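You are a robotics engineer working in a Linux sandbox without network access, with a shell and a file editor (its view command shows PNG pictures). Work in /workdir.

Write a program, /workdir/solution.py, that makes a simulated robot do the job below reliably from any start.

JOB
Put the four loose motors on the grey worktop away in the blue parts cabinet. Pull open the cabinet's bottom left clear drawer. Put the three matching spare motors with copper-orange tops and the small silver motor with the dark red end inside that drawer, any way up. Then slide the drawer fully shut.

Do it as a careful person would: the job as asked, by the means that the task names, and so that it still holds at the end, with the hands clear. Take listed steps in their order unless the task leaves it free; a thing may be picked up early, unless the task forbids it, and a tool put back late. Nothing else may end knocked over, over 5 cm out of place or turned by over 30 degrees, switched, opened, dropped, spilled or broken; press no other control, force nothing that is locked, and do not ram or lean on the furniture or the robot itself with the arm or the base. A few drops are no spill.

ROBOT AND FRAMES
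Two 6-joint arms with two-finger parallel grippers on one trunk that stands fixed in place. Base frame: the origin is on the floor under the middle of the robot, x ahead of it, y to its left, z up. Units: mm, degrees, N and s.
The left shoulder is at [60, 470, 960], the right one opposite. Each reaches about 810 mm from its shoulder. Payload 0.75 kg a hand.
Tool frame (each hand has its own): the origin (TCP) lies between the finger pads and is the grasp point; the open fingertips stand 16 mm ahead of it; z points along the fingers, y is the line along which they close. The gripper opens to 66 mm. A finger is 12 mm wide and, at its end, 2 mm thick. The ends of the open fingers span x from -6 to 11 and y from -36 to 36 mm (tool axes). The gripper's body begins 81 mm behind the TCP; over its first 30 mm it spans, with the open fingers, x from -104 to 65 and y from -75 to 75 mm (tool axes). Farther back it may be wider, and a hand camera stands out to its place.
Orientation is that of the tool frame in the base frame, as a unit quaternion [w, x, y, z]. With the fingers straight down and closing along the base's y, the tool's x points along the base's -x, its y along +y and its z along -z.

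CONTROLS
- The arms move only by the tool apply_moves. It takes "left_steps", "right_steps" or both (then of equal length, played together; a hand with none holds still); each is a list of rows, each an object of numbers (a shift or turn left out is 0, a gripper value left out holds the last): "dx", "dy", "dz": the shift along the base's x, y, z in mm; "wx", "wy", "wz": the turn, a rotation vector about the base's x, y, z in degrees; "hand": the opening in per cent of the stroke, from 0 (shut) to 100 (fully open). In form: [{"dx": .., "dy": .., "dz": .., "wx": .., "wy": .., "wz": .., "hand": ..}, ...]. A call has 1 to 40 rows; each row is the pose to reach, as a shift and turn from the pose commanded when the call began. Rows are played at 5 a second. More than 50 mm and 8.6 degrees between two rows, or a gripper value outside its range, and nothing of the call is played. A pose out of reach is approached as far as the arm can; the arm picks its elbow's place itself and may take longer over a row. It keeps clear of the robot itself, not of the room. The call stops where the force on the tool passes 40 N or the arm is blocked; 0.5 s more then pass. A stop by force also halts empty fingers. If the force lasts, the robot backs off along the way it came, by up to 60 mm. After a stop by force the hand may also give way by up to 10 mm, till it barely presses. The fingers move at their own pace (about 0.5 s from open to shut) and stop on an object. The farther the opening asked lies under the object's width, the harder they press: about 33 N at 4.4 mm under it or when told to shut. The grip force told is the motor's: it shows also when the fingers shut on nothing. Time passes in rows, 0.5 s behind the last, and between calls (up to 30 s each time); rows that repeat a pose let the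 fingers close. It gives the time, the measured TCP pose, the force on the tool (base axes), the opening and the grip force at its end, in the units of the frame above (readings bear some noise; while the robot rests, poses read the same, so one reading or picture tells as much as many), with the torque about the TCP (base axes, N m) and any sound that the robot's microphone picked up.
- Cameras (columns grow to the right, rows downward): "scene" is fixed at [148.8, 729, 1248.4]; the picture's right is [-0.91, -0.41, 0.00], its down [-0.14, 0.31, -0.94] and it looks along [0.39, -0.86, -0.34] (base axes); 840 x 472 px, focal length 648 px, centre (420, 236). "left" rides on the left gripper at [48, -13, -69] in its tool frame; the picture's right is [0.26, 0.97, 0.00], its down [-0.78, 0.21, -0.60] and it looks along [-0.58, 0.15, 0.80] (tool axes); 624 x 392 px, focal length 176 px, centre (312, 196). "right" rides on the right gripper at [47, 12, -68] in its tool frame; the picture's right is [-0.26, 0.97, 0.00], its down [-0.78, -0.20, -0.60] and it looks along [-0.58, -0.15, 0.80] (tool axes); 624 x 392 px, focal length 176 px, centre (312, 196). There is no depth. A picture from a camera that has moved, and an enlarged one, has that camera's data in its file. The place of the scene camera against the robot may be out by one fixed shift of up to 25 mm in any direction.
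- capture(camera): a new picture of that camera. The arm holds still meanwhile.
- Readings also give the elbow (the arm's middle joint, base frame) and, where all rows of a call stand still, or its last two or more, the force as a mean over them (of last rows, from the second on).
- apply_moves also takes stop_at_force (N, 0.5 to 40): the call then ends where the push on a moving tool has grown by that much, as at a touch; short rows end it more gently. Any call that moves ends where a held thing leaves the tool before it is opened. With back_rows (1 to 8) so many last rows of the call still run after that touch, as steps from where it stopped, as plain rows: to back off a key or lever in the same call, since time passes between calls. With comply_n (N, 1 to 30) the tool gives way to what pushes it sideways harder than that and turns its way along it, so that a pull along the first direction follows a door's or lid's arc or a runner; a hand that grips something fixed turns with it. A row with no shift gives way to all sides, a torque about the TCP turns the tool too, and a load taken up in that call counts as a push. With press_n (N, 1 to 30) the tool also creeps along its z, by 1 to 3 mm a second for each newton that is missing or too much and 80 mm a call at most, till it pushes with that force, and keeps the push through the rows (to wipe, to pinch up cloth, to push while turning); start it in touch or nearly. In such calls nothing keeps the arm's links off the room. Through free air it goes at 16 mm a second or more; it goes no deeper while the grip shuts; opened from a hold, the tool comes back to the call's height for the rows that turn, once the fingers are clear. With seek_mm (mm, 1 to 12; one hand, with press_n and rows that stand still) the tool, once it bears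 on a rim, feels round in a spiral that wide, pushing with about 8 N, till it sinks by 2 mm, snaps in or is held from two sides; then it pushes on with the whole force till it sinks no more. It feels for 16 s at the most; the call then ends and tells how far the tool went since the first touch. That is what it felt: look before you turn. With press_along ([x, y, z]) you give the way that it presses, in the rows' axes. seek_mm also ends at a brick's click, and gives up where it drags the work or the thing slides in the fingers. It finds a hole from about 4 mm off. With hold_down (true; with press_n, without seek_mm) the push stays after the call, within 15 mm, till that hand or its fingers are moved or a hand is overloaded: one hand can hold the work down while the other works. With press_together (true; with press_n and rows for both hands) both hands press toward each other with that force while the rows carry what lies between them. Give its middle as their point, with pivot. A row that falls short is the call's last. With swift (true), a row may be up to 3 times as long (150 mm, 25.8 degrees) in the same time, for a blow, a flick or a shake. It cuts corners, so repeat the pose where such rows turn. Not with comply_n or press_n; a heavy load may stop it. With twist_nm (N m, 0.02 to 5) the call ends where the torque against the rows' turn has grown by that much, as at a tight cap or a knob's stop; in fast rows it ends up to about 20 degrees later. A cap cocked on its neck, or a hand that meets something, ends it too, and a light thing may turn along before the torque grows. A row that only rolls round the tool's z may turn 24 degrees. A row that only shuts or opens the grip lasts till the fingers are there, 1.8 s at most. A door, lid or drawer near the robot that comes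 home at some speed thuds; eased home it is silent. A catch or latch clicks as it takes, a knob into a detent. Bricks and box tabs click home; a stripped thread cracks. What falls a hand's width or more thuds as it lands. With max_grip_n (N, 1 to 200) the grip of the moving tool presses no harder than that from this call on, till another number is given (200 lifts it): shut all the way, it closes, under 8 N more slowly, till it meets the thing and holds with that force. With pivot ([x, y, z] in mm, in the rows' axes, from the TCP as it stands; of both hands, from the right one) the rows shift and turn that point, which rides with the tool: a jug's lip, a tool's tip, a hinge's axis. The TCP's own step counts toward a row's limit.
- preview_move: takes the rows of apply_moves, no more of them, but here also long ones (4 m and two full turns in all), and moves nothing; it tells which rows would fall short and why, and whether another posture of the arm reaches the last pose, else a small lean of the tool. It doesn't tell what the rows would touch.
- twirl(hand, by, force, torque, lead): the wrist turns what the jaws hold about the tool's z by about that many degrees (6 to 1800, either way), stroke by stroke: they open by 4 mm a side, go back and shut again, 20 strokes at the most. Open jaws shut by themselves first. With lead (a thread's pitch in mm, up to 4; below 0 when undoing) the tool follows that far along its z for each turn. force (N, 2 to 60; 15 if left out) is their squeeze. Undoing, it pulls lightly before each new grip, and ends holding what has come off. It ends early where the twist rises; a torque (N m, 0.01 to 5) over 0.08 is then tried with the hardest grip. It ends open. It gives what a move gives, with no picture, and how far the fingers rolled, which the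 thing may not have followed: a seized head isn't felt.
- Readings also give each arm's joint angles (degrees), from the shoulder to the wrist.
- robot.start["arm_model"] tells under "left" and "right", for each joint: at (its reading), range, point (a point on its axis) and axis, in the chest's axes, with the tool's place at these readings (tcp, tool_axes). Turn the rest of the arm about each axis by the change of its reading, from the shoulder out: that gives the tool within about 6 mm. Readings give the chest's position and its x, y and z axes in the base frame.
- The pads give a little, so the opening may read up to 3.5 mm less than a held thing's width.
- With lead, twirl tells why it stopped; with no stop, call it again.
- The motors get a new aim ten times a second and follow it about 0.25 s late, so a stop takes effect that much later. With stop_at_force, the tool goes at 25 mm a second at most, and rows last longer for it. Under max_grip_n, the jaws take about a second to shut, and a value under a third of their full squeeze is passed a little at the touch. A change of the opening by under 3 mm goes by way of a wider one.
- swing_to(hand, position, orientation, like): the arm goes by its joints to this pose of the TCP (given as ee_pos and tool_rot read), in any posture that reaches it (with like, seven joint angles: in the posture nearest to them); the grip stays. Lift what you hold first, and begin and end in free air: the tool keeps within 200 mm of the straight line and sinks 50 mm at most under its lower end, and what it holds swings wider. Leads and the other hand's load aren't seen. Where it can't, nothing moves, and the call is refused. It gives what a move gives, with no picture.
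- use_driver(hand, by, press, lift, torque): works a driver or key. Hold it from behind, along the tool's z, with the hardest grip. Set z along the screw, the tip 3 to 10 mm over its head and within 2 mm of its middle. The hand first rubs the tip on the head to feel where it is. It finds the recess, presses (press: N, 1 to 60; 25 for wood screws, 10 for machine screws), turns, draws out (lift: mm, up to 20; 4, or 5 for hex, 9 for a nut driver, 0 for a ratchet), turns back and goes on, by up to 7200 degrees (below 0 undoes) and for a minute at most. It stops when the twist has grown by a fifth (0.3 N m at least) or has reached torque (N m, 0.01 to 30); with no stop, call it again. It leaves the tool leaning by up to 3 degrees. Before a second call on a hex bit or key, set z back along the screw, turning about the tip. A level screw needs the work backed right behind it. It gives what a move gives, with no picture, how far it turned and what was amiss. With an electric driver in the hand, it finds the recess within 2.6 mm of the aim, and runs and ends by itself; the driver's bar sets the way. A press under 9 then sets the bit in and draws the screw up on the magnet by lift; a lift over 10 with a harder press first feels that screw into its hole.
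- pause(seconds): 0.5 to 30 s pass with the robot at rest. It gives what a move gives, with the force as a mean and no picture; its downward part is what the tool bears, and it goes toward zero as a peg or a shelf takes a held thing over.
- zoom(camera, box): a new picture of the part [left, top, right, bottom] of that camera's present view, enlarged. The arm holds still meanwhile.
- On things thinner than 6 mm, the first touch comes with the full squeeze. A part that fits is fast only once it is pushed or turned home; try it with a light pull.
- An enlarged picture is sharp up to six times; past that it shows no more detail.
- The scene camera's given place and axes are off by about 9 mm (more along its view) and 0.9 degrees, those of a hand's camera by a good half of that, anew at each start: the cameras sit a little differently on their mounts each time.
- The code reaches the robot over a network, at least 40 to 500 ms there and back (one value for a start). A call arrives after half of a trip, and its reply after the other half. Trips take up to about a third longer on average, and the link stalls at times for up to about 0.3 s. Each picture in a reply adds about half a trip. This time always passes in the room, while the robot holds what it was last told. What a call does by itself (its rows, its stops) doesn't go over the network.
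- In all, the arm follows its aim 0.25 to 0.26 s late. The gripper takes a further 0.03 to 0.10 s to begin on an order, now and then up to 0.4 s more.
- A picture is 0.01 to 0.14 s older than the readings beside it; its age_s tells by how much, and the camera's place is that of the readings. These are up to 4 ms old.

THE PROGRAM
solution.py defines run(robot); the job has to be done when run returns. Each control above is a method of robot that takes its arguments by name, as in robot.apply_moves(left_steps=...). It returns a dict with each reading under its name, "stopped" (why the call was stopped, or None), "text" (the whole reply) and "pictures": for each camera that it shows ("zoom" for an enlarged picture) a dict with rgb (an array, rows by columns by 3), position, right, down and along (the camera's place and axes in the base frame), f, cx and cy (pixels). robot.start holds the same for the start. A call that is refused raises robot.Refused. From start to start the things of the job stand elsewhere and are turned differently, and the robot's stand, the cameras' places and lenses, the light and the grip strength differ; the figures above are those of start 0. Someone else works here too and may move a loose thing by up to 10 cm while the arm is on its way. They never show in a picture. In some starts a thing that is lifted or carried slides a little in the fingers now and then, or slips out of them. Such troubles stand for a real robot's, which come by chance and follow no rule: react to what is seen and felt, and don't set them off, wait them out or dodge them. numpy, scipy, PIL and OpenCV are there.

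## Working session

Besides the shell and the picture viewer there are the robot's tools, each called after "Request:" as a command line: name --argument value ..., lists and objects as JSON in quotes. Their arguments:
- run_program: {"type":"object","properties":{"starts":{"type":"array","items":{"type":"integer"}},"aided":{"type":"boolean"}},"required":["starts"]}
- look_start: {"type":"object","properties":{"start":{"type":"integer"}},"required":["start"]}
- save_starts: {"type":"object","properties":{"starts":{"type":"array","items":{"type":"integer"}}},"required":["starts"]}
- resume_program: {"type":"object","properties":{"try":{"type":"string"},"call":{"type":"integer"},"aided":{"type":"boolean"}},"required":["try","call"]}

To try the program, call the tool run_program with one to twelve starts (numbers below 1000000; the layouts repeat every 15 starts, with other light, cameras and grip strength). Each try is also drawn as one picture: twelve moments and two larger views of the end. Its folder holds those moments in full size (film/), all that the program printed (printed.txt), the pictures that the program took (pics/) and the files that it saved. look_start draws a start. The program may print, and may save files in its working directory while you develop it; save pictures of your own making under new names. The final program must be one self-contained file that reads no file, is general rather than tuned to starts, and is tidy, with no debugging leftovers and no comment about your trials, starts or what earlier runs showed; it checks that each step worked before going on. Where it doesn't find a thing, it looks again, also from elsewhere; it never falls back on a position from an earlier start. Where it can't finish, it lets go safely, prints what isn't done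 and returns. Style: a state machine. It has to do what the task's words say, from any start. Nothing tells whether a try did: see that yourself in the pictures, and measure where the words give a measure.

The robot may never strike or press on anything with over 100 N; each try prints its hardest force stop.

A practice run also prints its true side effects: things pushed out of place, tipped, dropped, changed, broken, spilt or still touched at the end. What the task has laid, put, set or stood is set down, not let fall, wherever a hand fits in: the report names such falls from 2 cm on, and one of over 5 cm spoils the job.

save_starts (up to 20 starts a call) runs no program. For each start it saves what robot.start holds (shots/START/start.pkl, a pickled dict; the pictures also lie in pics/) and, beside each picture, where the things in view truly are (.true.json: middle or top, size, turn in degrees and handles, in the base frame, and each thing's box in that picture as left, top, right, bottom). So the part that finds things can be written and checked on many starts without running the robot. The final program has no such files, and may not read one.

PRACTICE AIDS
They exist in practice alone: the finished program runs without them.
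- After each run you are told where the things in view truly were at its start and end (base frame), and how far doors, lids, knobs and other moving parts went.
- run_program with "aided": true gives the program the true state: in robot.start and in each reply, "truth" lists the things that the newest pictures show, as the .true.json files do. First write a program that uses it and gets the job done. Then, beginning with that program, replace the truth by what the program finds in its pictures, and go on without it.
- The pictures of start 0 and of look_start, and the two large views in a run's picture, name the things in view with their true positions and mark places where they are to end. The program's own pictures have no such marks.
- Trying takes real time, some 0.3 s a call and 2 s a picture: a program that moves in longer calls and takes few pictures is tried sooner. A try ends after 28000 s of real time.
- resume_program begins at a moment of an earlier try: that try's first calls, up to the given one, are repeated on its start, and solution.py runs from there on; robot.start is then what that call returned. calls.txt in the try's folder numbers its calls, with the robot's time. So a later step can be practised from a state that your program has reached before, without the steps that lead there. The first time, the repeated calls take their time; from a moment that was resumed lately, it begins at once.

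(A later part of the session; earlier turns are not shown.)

View /workdir/dev/scene_0.png

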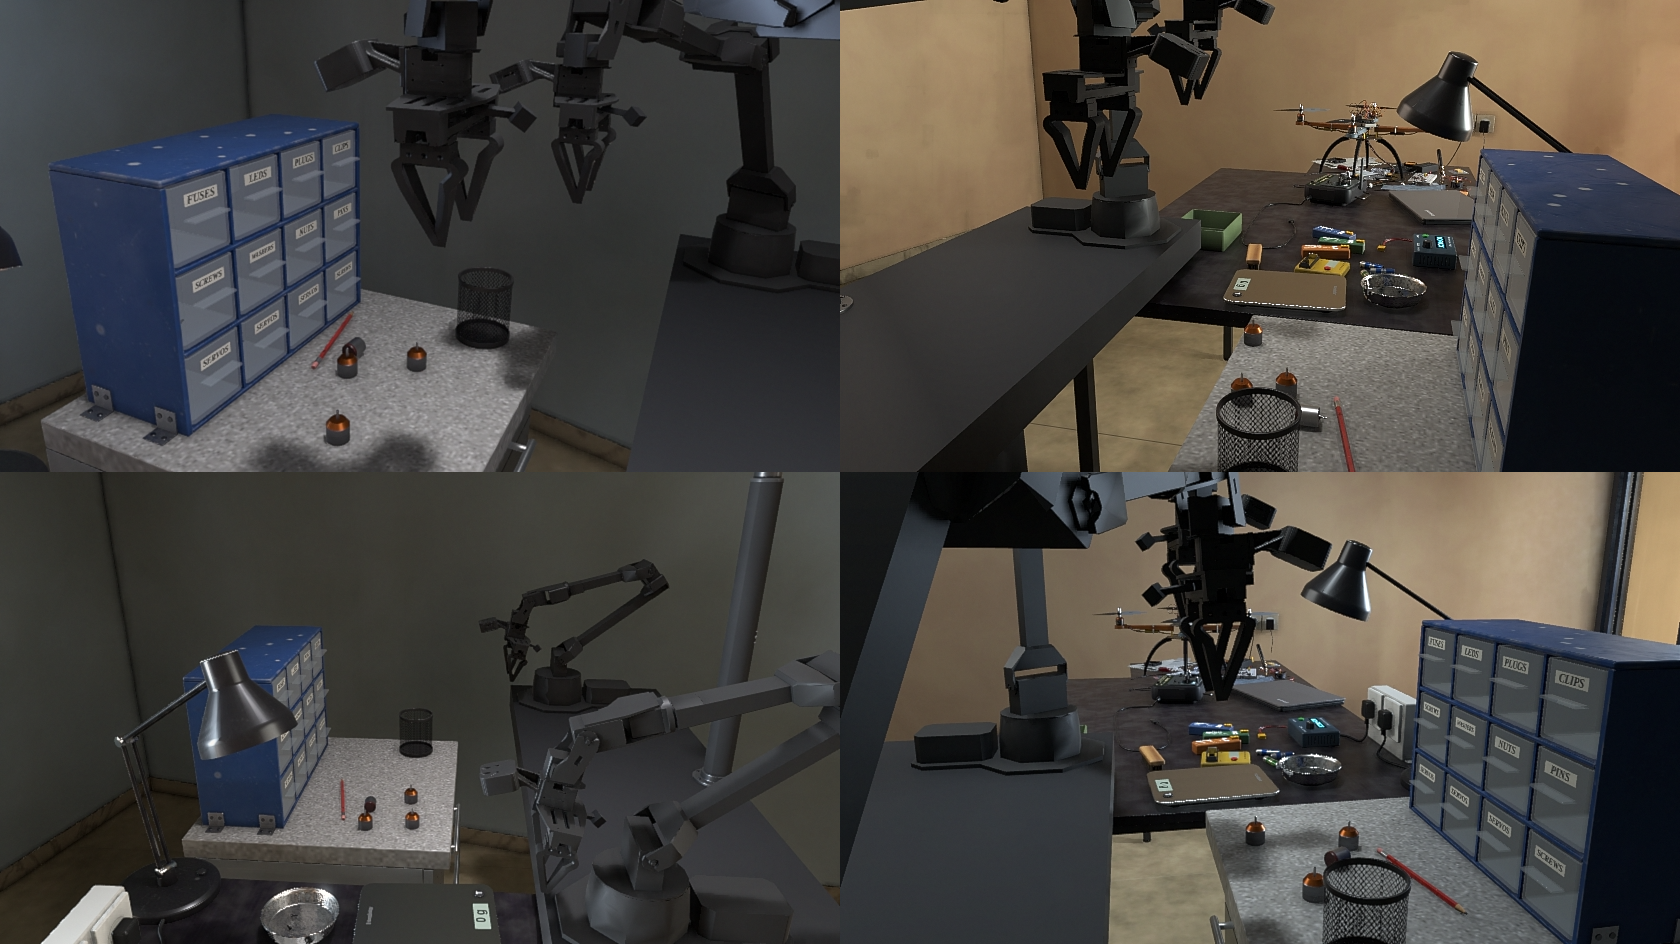

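View /workdir/dev/scene_4.png

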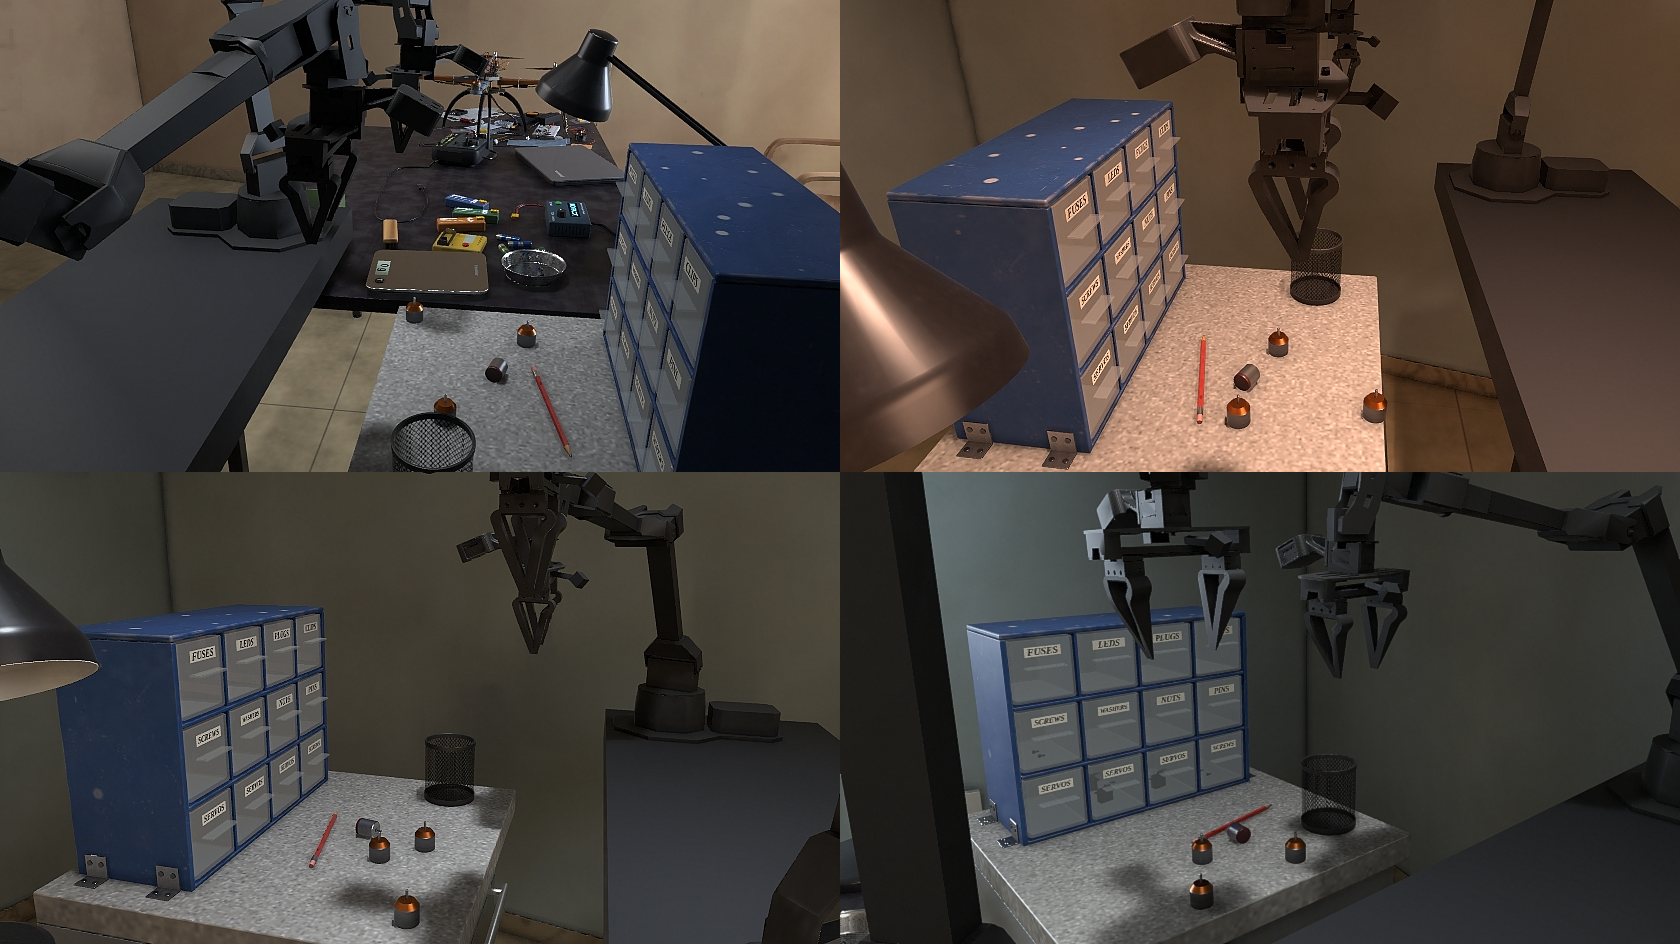

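View /workdir/dev/scene_8.png

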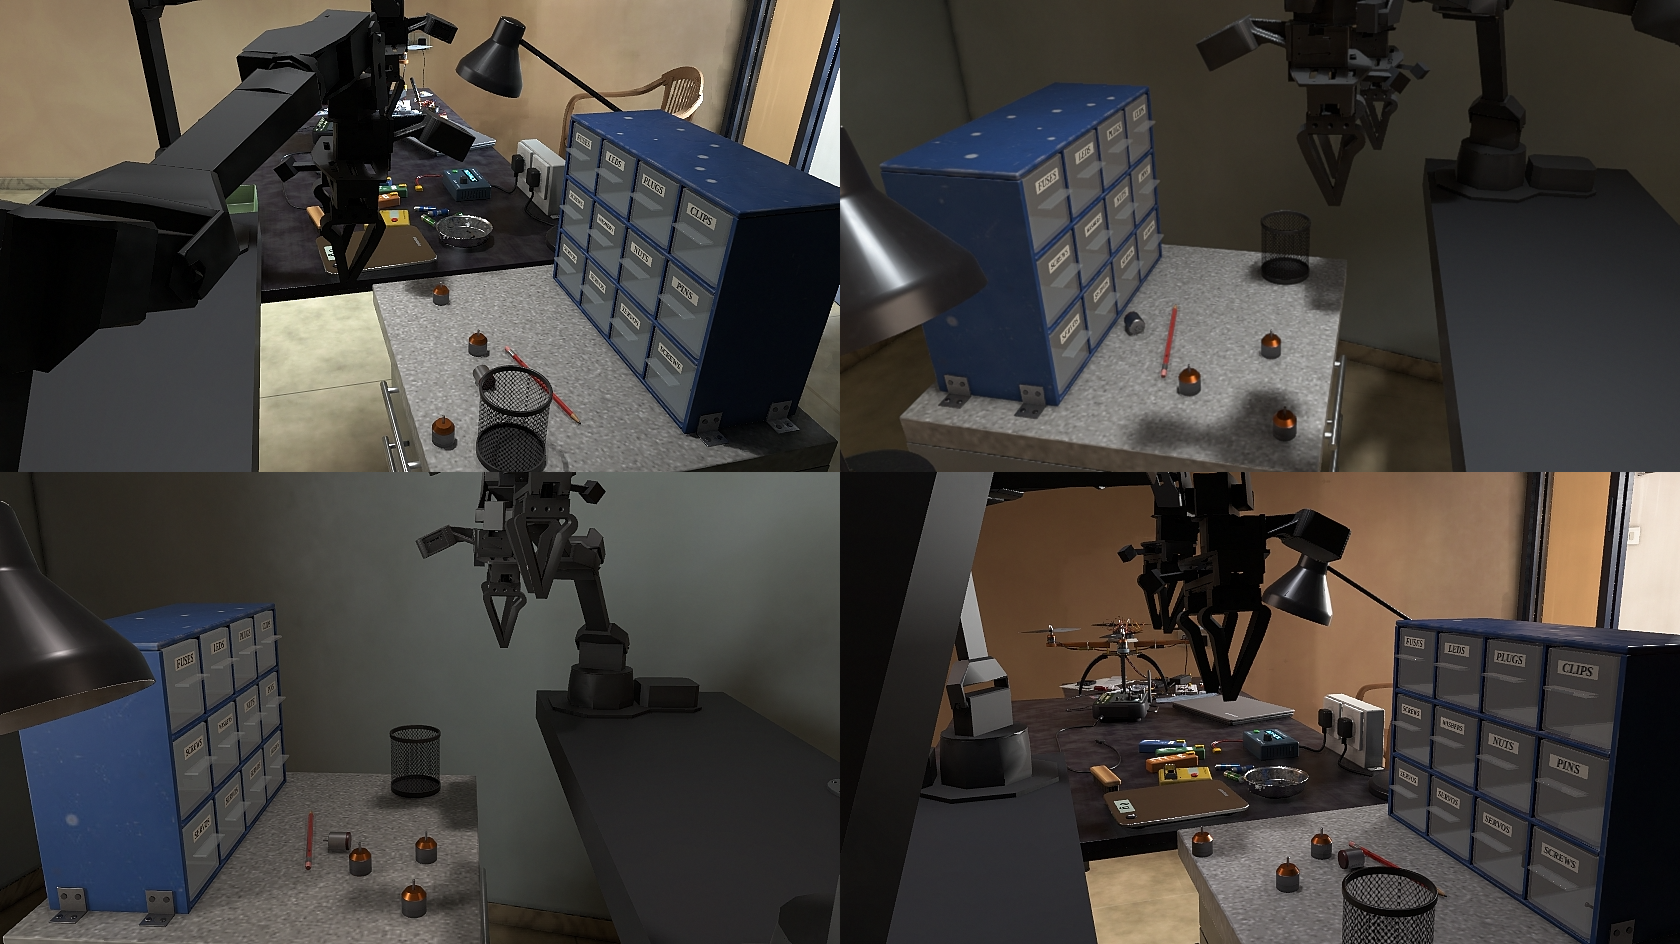

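View /workdir/dev/scene_12.png

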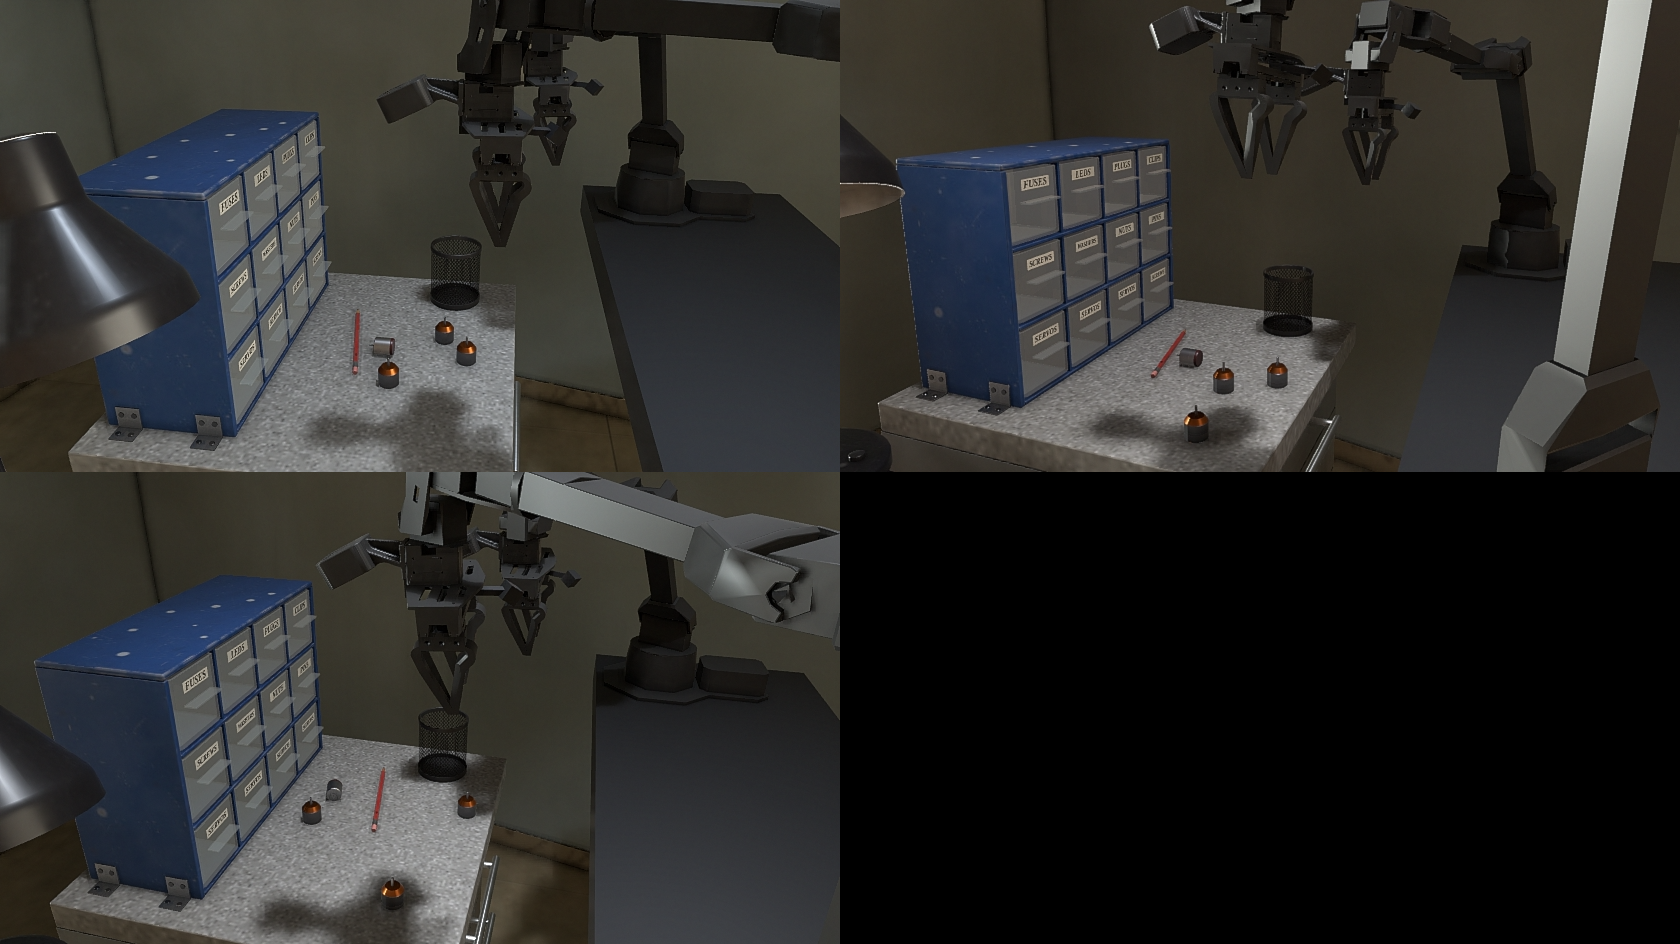

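```bash
cd /workdir; cat > solution.py <<'E'
import numpy as np, pickle
def proj(p,X):
    d=np.array(X)-p['position']; z=d@p['along']
    return p['cx']+p['f']*(d@p['right'])/z, p['cy']+p['f']*(d@p['down'])/z
def run(robot):
    p=robot.start['pictures']['scene']
    T={t['name']:t for t in robot.start['truth']} if isinstance(robot.start['truth'],list) else None
    print(type(robot.start['truth']))
    h=T['bottom left parts cabinet drawer']['handles'][0]
    def z(X,w):
        u,v=proj(p,X)
        u=np.clip(u,w,840-w); v=np.clip(v,w*0.562,472-w*0.562)
        r=robot.zoom(camera='scene',box=[int(u-w),int(v-w*0.562),int(u+w),int(v+w*0.562)])
        print(r.keys(), r['text'])
        q=r['pictures']['zoom']; print({a:(b.shape if a=='rgb' else b) for a,b in q.items()})
    z(h,90)
    z(T['small brushed motor']['centre'],70)
    z(np.array(robot.start['left_ee_pos'])+[0,0,90],200)
    r=robot.capture(camera='left'); print(r.keys(), r['text'])
    r=robot.zoom(camera='left',box=[156,0,468,196]); q=r['pictures']['zoom']; print({a:(b.shape if a=='rgb' else b) for a,b in q.items()})
    r=robot.apply_moves(left_steps=[{'dz':10},{'dz':20,'hand':0},{'dz':20,'hand':0}]); print(r.keys(), r['text'], list(r['pictures']))
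    r=robot.capture(camera='left')
    r=robot.preview_move(left_steps=[{'dx':600}]); print(r)
    r=robot.pause(seconds=0.5); print(r)
E
```

```text
(no output)
```

Request:
run_program --starts '[10,7]' --aided true

```text
start 10: the program ran to its end; ended at 4 s after 9 calls; force stops 0; side effects: none; picture: runs/002_start10/film.png
truly, at the start (base frame, mm): bottom left parts cabinet drawer middle [715.0, 205.0, 820.0], slid to 0.0 (shut 0.0, open 125.0); spare motor middle [394.0, 239.0, 799.0], turned -47.0 degrees; spare motor middle [388.0, 119.0, 799.0], turned -60.0 degrees; spare motor middle [467.0, 154.0, 799.0], turned -65.0 degrees; small brushed motor middle [504.0, 97.0, 792.0], turned -90.0 degrees; pen pot middle [420.0, -120.0, 829.0], turned -90.0 degrees; pencil middle [550.0, 72.0, 784.0], turned -78.0 degrees; kitchen scale tare button middle [268.0, 414.0, 769.0], slid to -0.0 (shut 0.0, open 2.0); top third parts cabinet drawer middle [715.0, 11.0, 1015.0], slid to 0.0 (shut 0.0, open 125.0); top right parts cabinet drawer middle [715.0, -86.0, 1015.0], slid to 0.0 (shut 0.0, open 125.0); top second parts cabinet drawer middle [715.0, 108.0, 1015.0], slid to 0.0 (shut 0.0, open 125.0); middle third parts cabinet drawer middle [715.0, 11.0, 917.0], slid to 0.0 (shut 0.0, open 125.0); top drawer middle [511.0, 60.0, 668.0], slid to 0.0 (shut 0.0, open 365.0)
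truly, at the end (base frame, mm): bottom left parts cabinet drawer middle [715.0, 205.0, 820.0], slid to 0.0 (shut 0.0, open 125.0); spare motor middle [394.0, 239.0, 799.0], turned -47.0 degrees; spare motor middle [388.0, 119.0, 799.0], turned -60.0 degrees; spare motor middle [467.0, 154.0, 799.0], turned -65.0 degrees; small brushed motor middle [504.0, 97.0, 792.0], turned -90.0 degrees; pen pot middle [420.0, -120.0, 829.0], turned -90.0 degrees; pencil middle [550.0, 72.0, 784.0], turned -78.0 degrees; top third parts cabinet drawer middle [715.0, 11.0, 1015.0], slid to 0.0 (shut 0.0, open 125.0); top right parts cabinet drawer middle [715.0, -86.0, 1015.0], slid to 0.0 (shut 0.0, open 125.0); kitchen scale tare button middle [268.0, 414.0, 769.0], slid to -0.0 (shut 0.0, open 2.0); top second parts cabinet drawer middle [715.0, 108.0, 1015.0], slid to 0.0 (shut 0.0, open 125.0); middle third parts cabinet drawer middle [715.0, 11.0, 917.0], slid to 0.0 (shut 0.0, open 125.0)
truly, parts that move: bottom left parts cabinet drawer slides from 0 (shut) to 125 (open) mm: 0 at the start, 0 to 0 on the way, 0 at the end; kitchen scale tare button slides from 0 (shut) to 2 (open) mm: -0 at the start, -0 to -0 on the way, -0 at the end; top third parts cabinet drawer slides from 0 (shut) to 125 (open) mm: 0 at the start, 0 to 0 on the way, 0 at the end; top right parts cabinet drawer slides from 0 (shut) to 125 (open) mm: 0 at the start, 0 to 0 on the way, 0 at the end; top second parts cabinet drawer slides from 0 (shut) to 125 (open) mm: 0 at the start, 0 to 0 on the way, 0 at the end; middle third parts cabinet drawer slides from 0 (shut) to 125 (open) mm: 0 at the start, 0 to 0 on the way, 0 at the end; top drawer slides from 0 (shut) to 365 (open) mm: 0 at the start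, 0 to 0 on the way, 0 at the end; middle right parts cabinet drawer slides from 0 (shut) to 125 (open) mm: 0 at the start, 0 to 0 on the way, 0 at the end
': [289.7, -5.0, 1062.5], 'right_tool_rot': [-0.002, -0.001, 1.0, -0.003], 'right_force': [-7.6, -17.5, -8.7], 'right_mean force': [-9.25, -18.65, -9.56], 'right_moment': [0.4, -0.13, 0.0], 'right_width': 65.9, 'right_grip_force': 0.0, 'right_joint angles': [63.7, 41.8, 0.0, 25.0, 0.1, 113.6, 63.6], 'right_elbow': [173.3, -250.7, 1144.0], 'chest position': [-0.0, 0.0, 959.9], 'chest axes': [[1.0, 0.0, 0.0], [0.0, 1.0, 0.0], [0.0, 0.0, 1.0]], 'truth': [{'name': 'bottom left parts cabinet drawer', 'centre': [715.0, 205.0, 820.0], 'handles': [[632.0, 205.0, 837.0]], 'moves': 'slides', 'axis': [-1.0, 0.0, 0.0], 'now': 0.0, 'shut_open': [0.0, 125.0]}, {'name': 'spare motor', 'centre': [394.0, 239.0, 799.0], 'size': [28.0, 28.0, 39.0], 'yaw': -47.0, 'tilt': 0, 'foot_top_z': [780.0, 819.0]}, {'name': 'spare motor', 'centre': [388.0, 119.0, 799.0], 'size': [28.0, 28.0, 39.0], 'yaw': -60.0, 'tilt': 0, 'foot_top_z': [780.0, 819.0]}, {'name': 'spare motor', 'centre': [467.0, 154.0, 799.0], 'size': [28.0, 28.0, 39.0], 'yaw': -65.0, 'tilt': 0, 'foot_top_z': [780.0, 819.0]}, {'name': 'small brushed motor', 'centre': [504.0, 97.0, 792.0], 'size': [24.0, 27.0, 24.0], 'yaw': -90.0, 'tilt': 0, 'foot_top_z': [780.0, 804.0]}, {'name': 'pen pot', 'centre': [420.0, -120.0, 829.0], 'size': [80.0, 80.0, 98.0], 'yaw': -90.0, 'tilt': 0, 'foot_top_z': [780.0, 878.0]}, {'name': 'pencil', 'centre': [550.0, 72.0, 784.0], 'size': [172.0, 8.0, 8.0], 'yaw': -78.0, 'tilt': 0, 'foot_top_z': [780.0, 788.0]}, {'name': 'top third parts cabinet drawer', 'centre': [715.0, 11.0, 1015.0], 'handles': [[632.0, 11.0, 1032.0]], 'moves': 'slides', 'axis': [-1.0, 0.0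, 0.0], 'now': 0.0, 'shut_open': [0.0, 125.0]}, {'name': 'top right parts cabinet drawer', 'centre': [715.0, -86.0, 1015.0], 'handles': [[632.0, -86.0, 1032.0]], 'moves': 'slides', 'axis': [-1.0, 0.0, 0.0], 'now': 0.0, 'shut_open': [0.0, 125.0]}, {'name': 'kitchen scale tare button', 'centre': [268.0, 414.0, 769.0], 'handles': [[268.0, 414.0, 771.0]], 'moves': 'slides', 'axis': [0.0, 0.0, -1.0], 'now': -0.0, 'shut_open': [0.0, 2.0]}, {'name': 'top second parts cabinet drawer', 'centre': [715.0, 108.0, 1015.0], 'handles': [[632.0, 108.0, 1032.0]], 'moves': 'slides', 'axis': [-1.0, 0.0, 0.0], 'now': 0.0, 'shut_open': [0.0, 125.0]}, {'name': 'middle third parts cabinet drawer', 'centre': [715.0, 11.0, 917.0], 'handles': [[632.0, 11.0, 934.0]], 'moves': 'slides', 'axis': [-1.0, 0.0, 0.0], 'now': 0.0, 'shut_open': [0.0, 125.0]}], 'pictures': {}}

start 7: the program ran to its end; ended at 3 s after 9 calls; force stops 0; side effects: none; picture: runs/002_start7/film.png
truly, at the start (base frame, mm): bottom left parts cabinet drawer middle [715.0, 205.0, 820.0], slid to 0.0 (shut 0.0, open 125.0); spare motor middle [353.0, 148.0, 799.0], turned 106.0 degrees; spare motor middle [367.0, -9.0, 799.0], turned -25.0 degrees; spare motor middle [444.0, 88.0, 799.0], turned -26.0 degrees; small brushed motor middle [462.0, 15.0, 792.0], turned -90.0 degrees; pen pot middle [420.0, -120.0, 829.0], turned -90.0 degrees; pencil middle [508.0, -10.0, 784.0], turned -78.0 degrees; kitchen scale tare button middle [268.0, 414.0, 769.0], slid to -0.0 (shut 0.0, open 2.0); top left parts cabinet drawer middle [715.0, 205.0, 1015.0], slid to 0.0 (shut 0.0, open 125.0); top third parts cabinet drawer middle [715.0, 11.0, 1015.0], slid to 0.0 (shut 0.0, open 125.0); top right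 parts cabinet drawer middle [715.0, -86.0, 1015.0], slid to 0.0 (shut 0.0, open 125.0); top second parts cabinet drawer middle [715.0, 108.0, 1015.0], slid to 0.0 (shut 0.0, open 125.0); kitchen scale middle [350.0, 475.0, 759.0], turned -86.0 degrees
truly, at the end (base frame, mm): bottom left parts cabinet drawer middle [715.0, 205.0, 820.0], slid to 0.0 (shut 0.0, open 125.0); spare motor middle [353.0, 148.0, 799.0], turned 106.0 degrees; spare motor middle [367.0, -9.0, 799.0], turned -25.0 degrees; spare motor middle [444.0, 88.0, 799.0], turned -26.0 degrees; small brushed motor middle [462.0, 15.0, 792.0], turned -90.0 degrees; pen pot middle [420.0, -120.0, 829.0], turned -90.0 degrees; pencil middle [508.0, -10.0, 784.0], turned -78.0 degrees; kitchen scale tare button middle [268.0, 414.0, 769.0], slid to -0.0 (shut 0.0, open 2.0); top third parts cabinet drawer middle [715.0, 11.0, 1015.0], slid to 0.0 (shut 0.0, open 125.0); top right parts cabinet drawer middle [715.0, -86.0, 1015.0], slid to 0.0 (shut 0.0, open 125.0); top left parts cabinet drawer middle [715.0, 205.0, 1015.0], slid to 0.0 (shut 0.0, open 125.0); top second parts cabinet drawer middle [715.0, 108.0, 1015.0], slid to 0.0 (shut 0.0, open 125.0)
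truly, parts that move: bottom left parts cabinet drawer slides from 0 (shut) to 125 (open) mm: 0 at the start, 0 to 0 on the way, 0 at the end; kitchen scale tare button slides from 0 (shut) to 2 (open) mm: -0 at the start, -0 to -0 on the way, -0 at the end; top left parts cabinet drawer slides from 0 (shut) to 125 (open) mm: 0 at the start, 0 to 0 on the way, 0 at the end; top third parts cabinet drawer slides from 0 (shut) to 125 (open) mm: 0 at the start, 0 to 0 on the way, 0 at the end; top right parts cabinet drawer slides from 0 (shut) to 125 (open) mm: 0 at the start, 0 to 0 on the way, 0 at the end; top second parts cabinet drawer slides from 0 (shut) to 125 (open) mm: 0 at the start, 0 to 0 on the way, 0 at the end
t_ee_pos': [288.1, -39.0, 1058.5], 'right_tool_rot': [-0.002, 0.0, 1.0, -0.007], 'right_force': [2.5, 3.8, 2.0], 'right_mean force': [2.73, 3.89, 2.4], 'right_moment': [-0.07, 0.14, 0.01], 'right_width': 66.0, 'right_grip_force': 0.0, 'right_joint angles': [62.2, 29.0, 0.0, 48.5, -0.1, 103.3, 62.1], 'right_elbow': [151.9, -295.0, 1193.7], 'chest position': [-0.0, -0.2, 960.1], 'chest axes': [[1.0, 0.0, 0.0], [0.0, 1.0, 0.0], [0.0, 0.0, 1.0]], 'truth': [{'name': 'bottom left parts cabinet drawer', 'centre': [715.0, 205.0, 820.0], 'handles': [[632.0, 205.0, 837.0]], 'moves': 'slides', 'axis': [-1.0, 0.0, 0.0], 'now': 0.0, 'shut_open': [0.0, 125.0]}, {'name': 'spare motor', 'centre': [353.0, 148.0, 799.0], 'size': [28.0, 28.0, 39.0], 'yaw': 106.0, 'tilt': 0, 'foot_top_z': [780.0, 819.0]}, {'name': 'spare motor', 'centre': [367.0, -9.0, 799.0], 'size': [28.0, 28.0, 39.0], 'yaw': -25.0, 'tilt': 0, 'foot_top_z': [780.0, 819.0]}, {'name': 'spare motor', 'centre': [444.0, 88.0, 799.0], 'size': [28.0, 28.0, 39.0], 'yaw': -26.0, 'tilt': 0, 'foot_top_z': [780.0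, 819.0]}, {'name': 'small brushed motor', 'centre': [462.0, 15.0, 792.0], 'size': [24.0, 27.0, 24.0], 'yaw': -90.0, 'tilt': 0, 'foot_top_z': [780.0, 804.0]}, {'name': 'pen pot', 'centre': [420.0, -120.0, 829.0], 'size': [80.0, 80.0, 98.0], 'yaw': -90.0, 'tilt': 0, 'foot_top_z': [780.0, 878.0]}, {'name': 'pencil', 'centre': [508.0, -10.0, 784.0], 'size': [172.0, 8.0, 8.0], 'yaw': -78.0, 'tilt': 0, 'foot_top_z': [780.0, 788.0]}, {'name': 'kitchen scale tare button', 'centre': [268.0, 414.0, 769.0], 'handles': [[268.0, 414.0, 771.0]], 'moves': 'slides', 'axis': [0.0, 0.0, -1.0], 'now': -0.0, 'shut_open': [0.0, 2.0]}, {'name': 'top third parts cabinet drawer', 'centre': [715.0, 11.0, 1015.0], 'handles': [[632.0, 11.0, 1032.0]], 'moves': 'slides', 'axis': [-1.0, 0.0, 0.0], 'now': 0.0, 'shut_open': [0.0, 125.0]}, {'name': 'top right parts cabinet drawer', 'centre': [715.0, -86.0, 1015.0], 'handles': [[632.0, -86.0, 1032.0]], 'moves': 'slides', 'axis': [-1.0, 0.0, 0.0], 'now': 0.0, 'shut_open': [0.0, 125.0]}, {'name': 'top left parts cabinet drawer', 'centre': [715.0, 205.0, 1015.0], 'handles': [[632.0, 205.0, 1032.0]], 'moves': 'slides', 'axis': [-1.0, 0.0, 0.0], 'now': 0.0, 'shut_open': [0.0, 125.0]}, {'name': 'top second parts cabinet drawer', 'centre': [715.0, 108.0, 1015.0], 'handles': [[632.0, 108.0, 1032.0]], 'moves': 'slides', 'axis': [-1.0, 0.0, 0.0], 'now': 0.0, 'shut_open': [0.0, 125.0]}], 'pictures': {}}
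```

```bash
cd /workdir; ls -R runs/002_start10 | head -60; cat runs/002_start10/calls.txt; head -c 5500 runs/002_start10/printed.txt
```

```text
runs/002_start10:
calls.txt
film
film.png
pics
printed.txt
solution.py

runs/002_start10/film:
00_0s.png
01_0s.png
02_0s.png
03_0s.png
04_0s.png
05_0s.png
06_4s.png
07_4s.png
08_4s.png
09_4s.png
10_4s.png
11_4s.png

runs/002_start10/pics:
000_left.json
000_left.png
000_right.json
000_right.png
000_scene.json
000_scene.png
001_zoom.json
001_zoom.png
002_zoom.json
002_zoom.png
003_zoom.json
003_zoom.png
004_left.json
004_left.png
005_zoom.json
005_zoom.png
007_left.json
007_left.png
1 0.1 s zoom
2 0.2 s zoom
3 0.4 s zoom
4 0.5 s capture
5 0.6 s zoom
6 2.3 s apply_moves
7 2.4 s capture
8 2.5 s preview_move
9 3.6 s pause
<class 'list'>
dict_keys(['stopped', 'text', '4.63 times; it has an f, cx and cy of its own', 'truth', 'pictures']) 4.63 times; it has an f, cx and cy of its own
{'position': array([ 360.7,  890.3, 1183. ]), 'right': array([-0.9976, -0.0695,  0.    ]), 'down': array([-0.0173,  0.2485, -0.9685]), 'along': array([ 0.0673, -0.9661, -0.2492]), 'f': 3000.5, 'cx': 1294.6, 'cy': -388.7, 'age_s': 0.089, 'rgb': (472, 840, 3)}
dict_keys(['stopped', 'text', '5.97 times; it has an f, cx and cy of its own', 'truth', 'pictures']) 5.97 times; it has an f, cx and cy of its own
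{'position': array([ 360.7,  890.3, 1183. ]), 'right': array([-0.9976, -0.0695,  0.    ]), 'down': array([-0.0173,  0.2485, -0.9685]), 'along': array([ 0.0673, -0.9661, -0.2492]), 'f': 3874.0, 'cx': 814.3, 'cy': -555.6, 'age_s': 0.096, 'rgb': (472, 840, 3)}
dict_keys(['stopped', 'text', '2.10 times; it has an f, cx and cy of its own', 'truth', 'pictures']) 2.10 times; it has an f, cx and cy of its own
{'position': array([ 360.7,  890.3, 1183. ]), 'right': array([-0.9976, -0.0695,  0.    ]), 'down': array([-0.0173,  0.2485, -0.9685]), 'along': array([ 0.0673, -0.9661, -0.2492]), 'f': 1361.6, 'cx': 132.3, 'cy': 495.6, 'age_s': 0.082, 'rgb': (472, 840, 3)}
dict_keys(['stopped', 'text', 'taken', 'truth', 'pictures']) taken
{'position': array([ 227.1,  211.7, 1207.5]), 'right': array([-0.2558,  0.9667,  0.0092]), 'down': array([0.7788, 0.2005, 0.5943]), 'along': array([ 0.5727,  0.1592, -0.8042]), 'f': 351.9, 'cx': 312.0, 'cy': 392.0, 'age_s': 0.083, 'rgb': (392, 624, 3)}
dict_keys(['stopped', 'text', 'clock', 'left_ee_pos', 'left_tool_rot', 'left_force', 'left_moment', 'left_width', 'left_grip_force', 'left_joint angles', 'left_elbow', 'right_ee_pos', 'right_tool_rot', 'right_force', 'right_moment', 'right_width', 'right_grip_force', 'right_joint angles', 'right_elbow', "left joints allow a turn about the tool's z of", 'chest position', 'chest axes', 'truth', 'pictures']) clock: 2.3
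left_ee_pos: [273.6, 225.4, 1159.2]
left_tool_rot: [0.001, 0.0, 1.0, 0.0]
left_force: [-4.6, 5.8, -6.9]
left_moment: [-0.26, -0.12, 0.0]
left_width: 0.1
left_grip_force: 21.3
left_joint angles: [48.9, -3.6, 0.0, 75.0, 0.0, 108.6, 48.8]
left_elbow: [86.2, 440.6, 1263.4]
right_ee_pos: [289.7, -5.0, 1062.4]
right_tool_rot: [-0.002, -0.001, 1.0, -0.004]
right_force: [-10.1, -19.7, -10.4]
right_moment: [0.43, -0.09, 0.02]
right_width: 65.9
right_grip_force: 0.0
right_joint angles: [63.7, 41.8, 0.0, 25.0, 0.1, 113.6, 63.6]
right_elbow: [173.3, -250.7, 1144.0]
left joints allow a turn about the tool's z of: [220.0, -120.0]
chest position: [-0.0, 0.0, 959.9]
chest axes: [[1.0, 0.0, 0.0], [0.0, 1.0, 0.0], [0.0, 0.0, 1.0]] []
{'stopped': None, 'text': 'left hand would fall short: row 1 (row 1: joint 5 at its end (1 is at the shoulder); short by 434.0 mm and 0.0 degrees; no clear posture reaches the last pose from here)', 'left hand would fall short': 'row 1 (row 1: joint 5 at its end (1 is at the shoulder); short by 434.0 mm and 0.0 degrees; no clear posture reaches the last pose from here)', 'truth': [{'name': 'bottom left parts cabinet drawer', 'centre': [715.0, 205.0, 820.0], 'handles': [[632.0, 205.0, 837.0]], 'moves': 'slides', 'axis': [-1.0, 0.0, 0.0], 'now': 0.0, 'shut_open': [0.0, 125.0]}, {'name': 'spare motor', 'centre': [394.0, 239.0, 799.0], 'size': [28.0, 28.0, 39.0], 'yaw': -47.0, 'tilt': 0, 'foot_top_z': [780.0, 819.0]}, {'name': 'spare motor', 'centre': [388.0, 119.0, 799.0], 'size': [28.0, 28.0, 39.0], 'yaw': -60.0, 'tilt': 0, 'foot_top_z': [780.0, 819.0]}, {'name': 'spare motor', 'centre': [467.0, 154.0, 799.0], 'size': [28.0, 28.0, 39.0], 'yaw': -65.0, 'tilt': 0, 'foot_top_z': [780.0, 819.0]}, {'name': 'small brushed motor', 'centre': [504.0, 97.0, 792.0], 'size':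 [24.0, 27.0, 24.0], 'yaw': -90.0, 'tilt': 0, 'foot_top_z': [780.0, 804.0]}, {'name': 'pen pot', 'centre': [420.0, -120.0, 829.0], 'size': [80.0, 80.0, 98.0], 'yaw': -90.0, 'tilt': 0, 'foot_top_z': [780.0, 878.0]}, {'name': 'pencil', 'centre': [550.0, 72.0, 784.0], 'size': [172.0, 8.0, 8.0], 'yaw': -78.0, 'tilt': 0, 'foot_top_z': [780.0, 788.0]}, {'name': 'top third parts cabinet drawer', 'centre': [715.0, 11.0, 1015.0], 'handles': [[632.0, 11.0, 1032.0]], 'moves': 'slides', 'axis': [-1.0, 0.0, 0.0], 'now': 0.0, 'shut_open': [0.0, 125.0]}, {'name': 'top right parts cabinet drawer', 'centre': [715.0, -86.0, 1015.0], 'handles': [[632.0, -86.0, 1032.0]], 'moves': 'slides', 'axis': [-1.0, 0.0, 0.0], 'now': 0.0, 'shut_open': [0.0, 125.0]}, {'name': 'kitchen scale tare button', 'centre': [268.0, 414.0, 769.0], 'handles': [[268.0, 414.0, 771.0]], 'moves': 'slides', 'axis': [0.0, 0.0, -1.0], 'now': -0.0, 'shut_open': [0.0, 2.0]}, {'name': 'top second parts cabinet drawer', 'centre': [715.0, 108.0, 1015.0], 'handles': [[632.0, 108.0, 1032.0]], 'moves': 'slides', 'axis': [-1.0, 0.0, 0.0], 'now': 0.0, 'shut_open': [0.0, 125.0]}, {'name': 'middle third parts cabinet drawer', 'centre': [715.0, 11.0, 917.0], 'handles': [[632.0, 11.0, 934.0]], 'moves': 'slides', 'axis': [-1.0, 0.0, 0.0], 'now': 0.0, 'shut_open': [0.0, 125.0]}], 'pictures': {}}
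{'stopped': None, 'text': 'clock: 3.6\nleft_ee_pos: [273.6, 225.3, 1159.3]\nleft_tool_rot: [0.001, 0.0, 1.0, 0.0]\nleft_force: [-4.3, 5.1, -5.5]\nleft_mean force: [-4.22, 5.28, -6.21]\nleft_moment: [-0.28, -0.14, -0.07]\nleft_width: 0.1\nleft_grip_force: 21.3\nleft_joint angles: [48.9, -3.6, 0.0, 75.0, 0.0, 108.6, 48.8]\nleft_elbow: [86.2, 440.6, 1263.4]\nright_ee_pos: [289
```

```bash
cd /workdir; cat > dev/mont.py <<'E'
import sys, cv2, numpy as np
def mont(files,out,cols=2,scale=1.0,gamma=1.0,label=True):
    ims=[cv2.imread(f) if isinstance(f,str) else f for f in files]
    h=max(i.shape[0] for i in ims); w=max(i.shape[1] for i in ims)
    rows=(len(ims)+cols-1)//cols
    M=np.zeros((rows*h,cols*w,3),np.uint8)
    for k,i in enumerate(ims):
        i=(255*(i/255.)**gamma).astype(np.uint8).copy()
        if label and isinstance(files[k],str): cv2.putText(i,files[k].split('/')[-1][:-4],(3,14),0,0.5,(0,255,255),1)
        M[k//cols*h:k//cols*h+i.shape[0],k%cols*w:k%cols*w+i.shape[1]]=i
    if scale!=1: M=cv2.resize(M,None,fx=scale,fy=scale,interpolation=cv2.INTER_AREA if scale<1 else cv2.INTER_CUBIC)
    cv2.imwrite(out,M)
if __name__=='__main__':
    mont(sys.argv[5:],sys.argv[1],int(sys.argv[2]),float(sys.argv[3]),float(sys.argv[4]))
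E
python3 dev/mont.py dev/m.png 2 1 0.7 runs/002_start10/pics/00[123]_zoom.png runs/002_start7/pics/00[123]_zoom.png;  python3 dev/mont.py dev/m2.png 2 1 0.6 runs/002_start10/pics/00[47]_left.png runs/002_start10/pics/005_zoom.png runs/002_start7/pics/005_zoom.png
```

```text
(no output)
```

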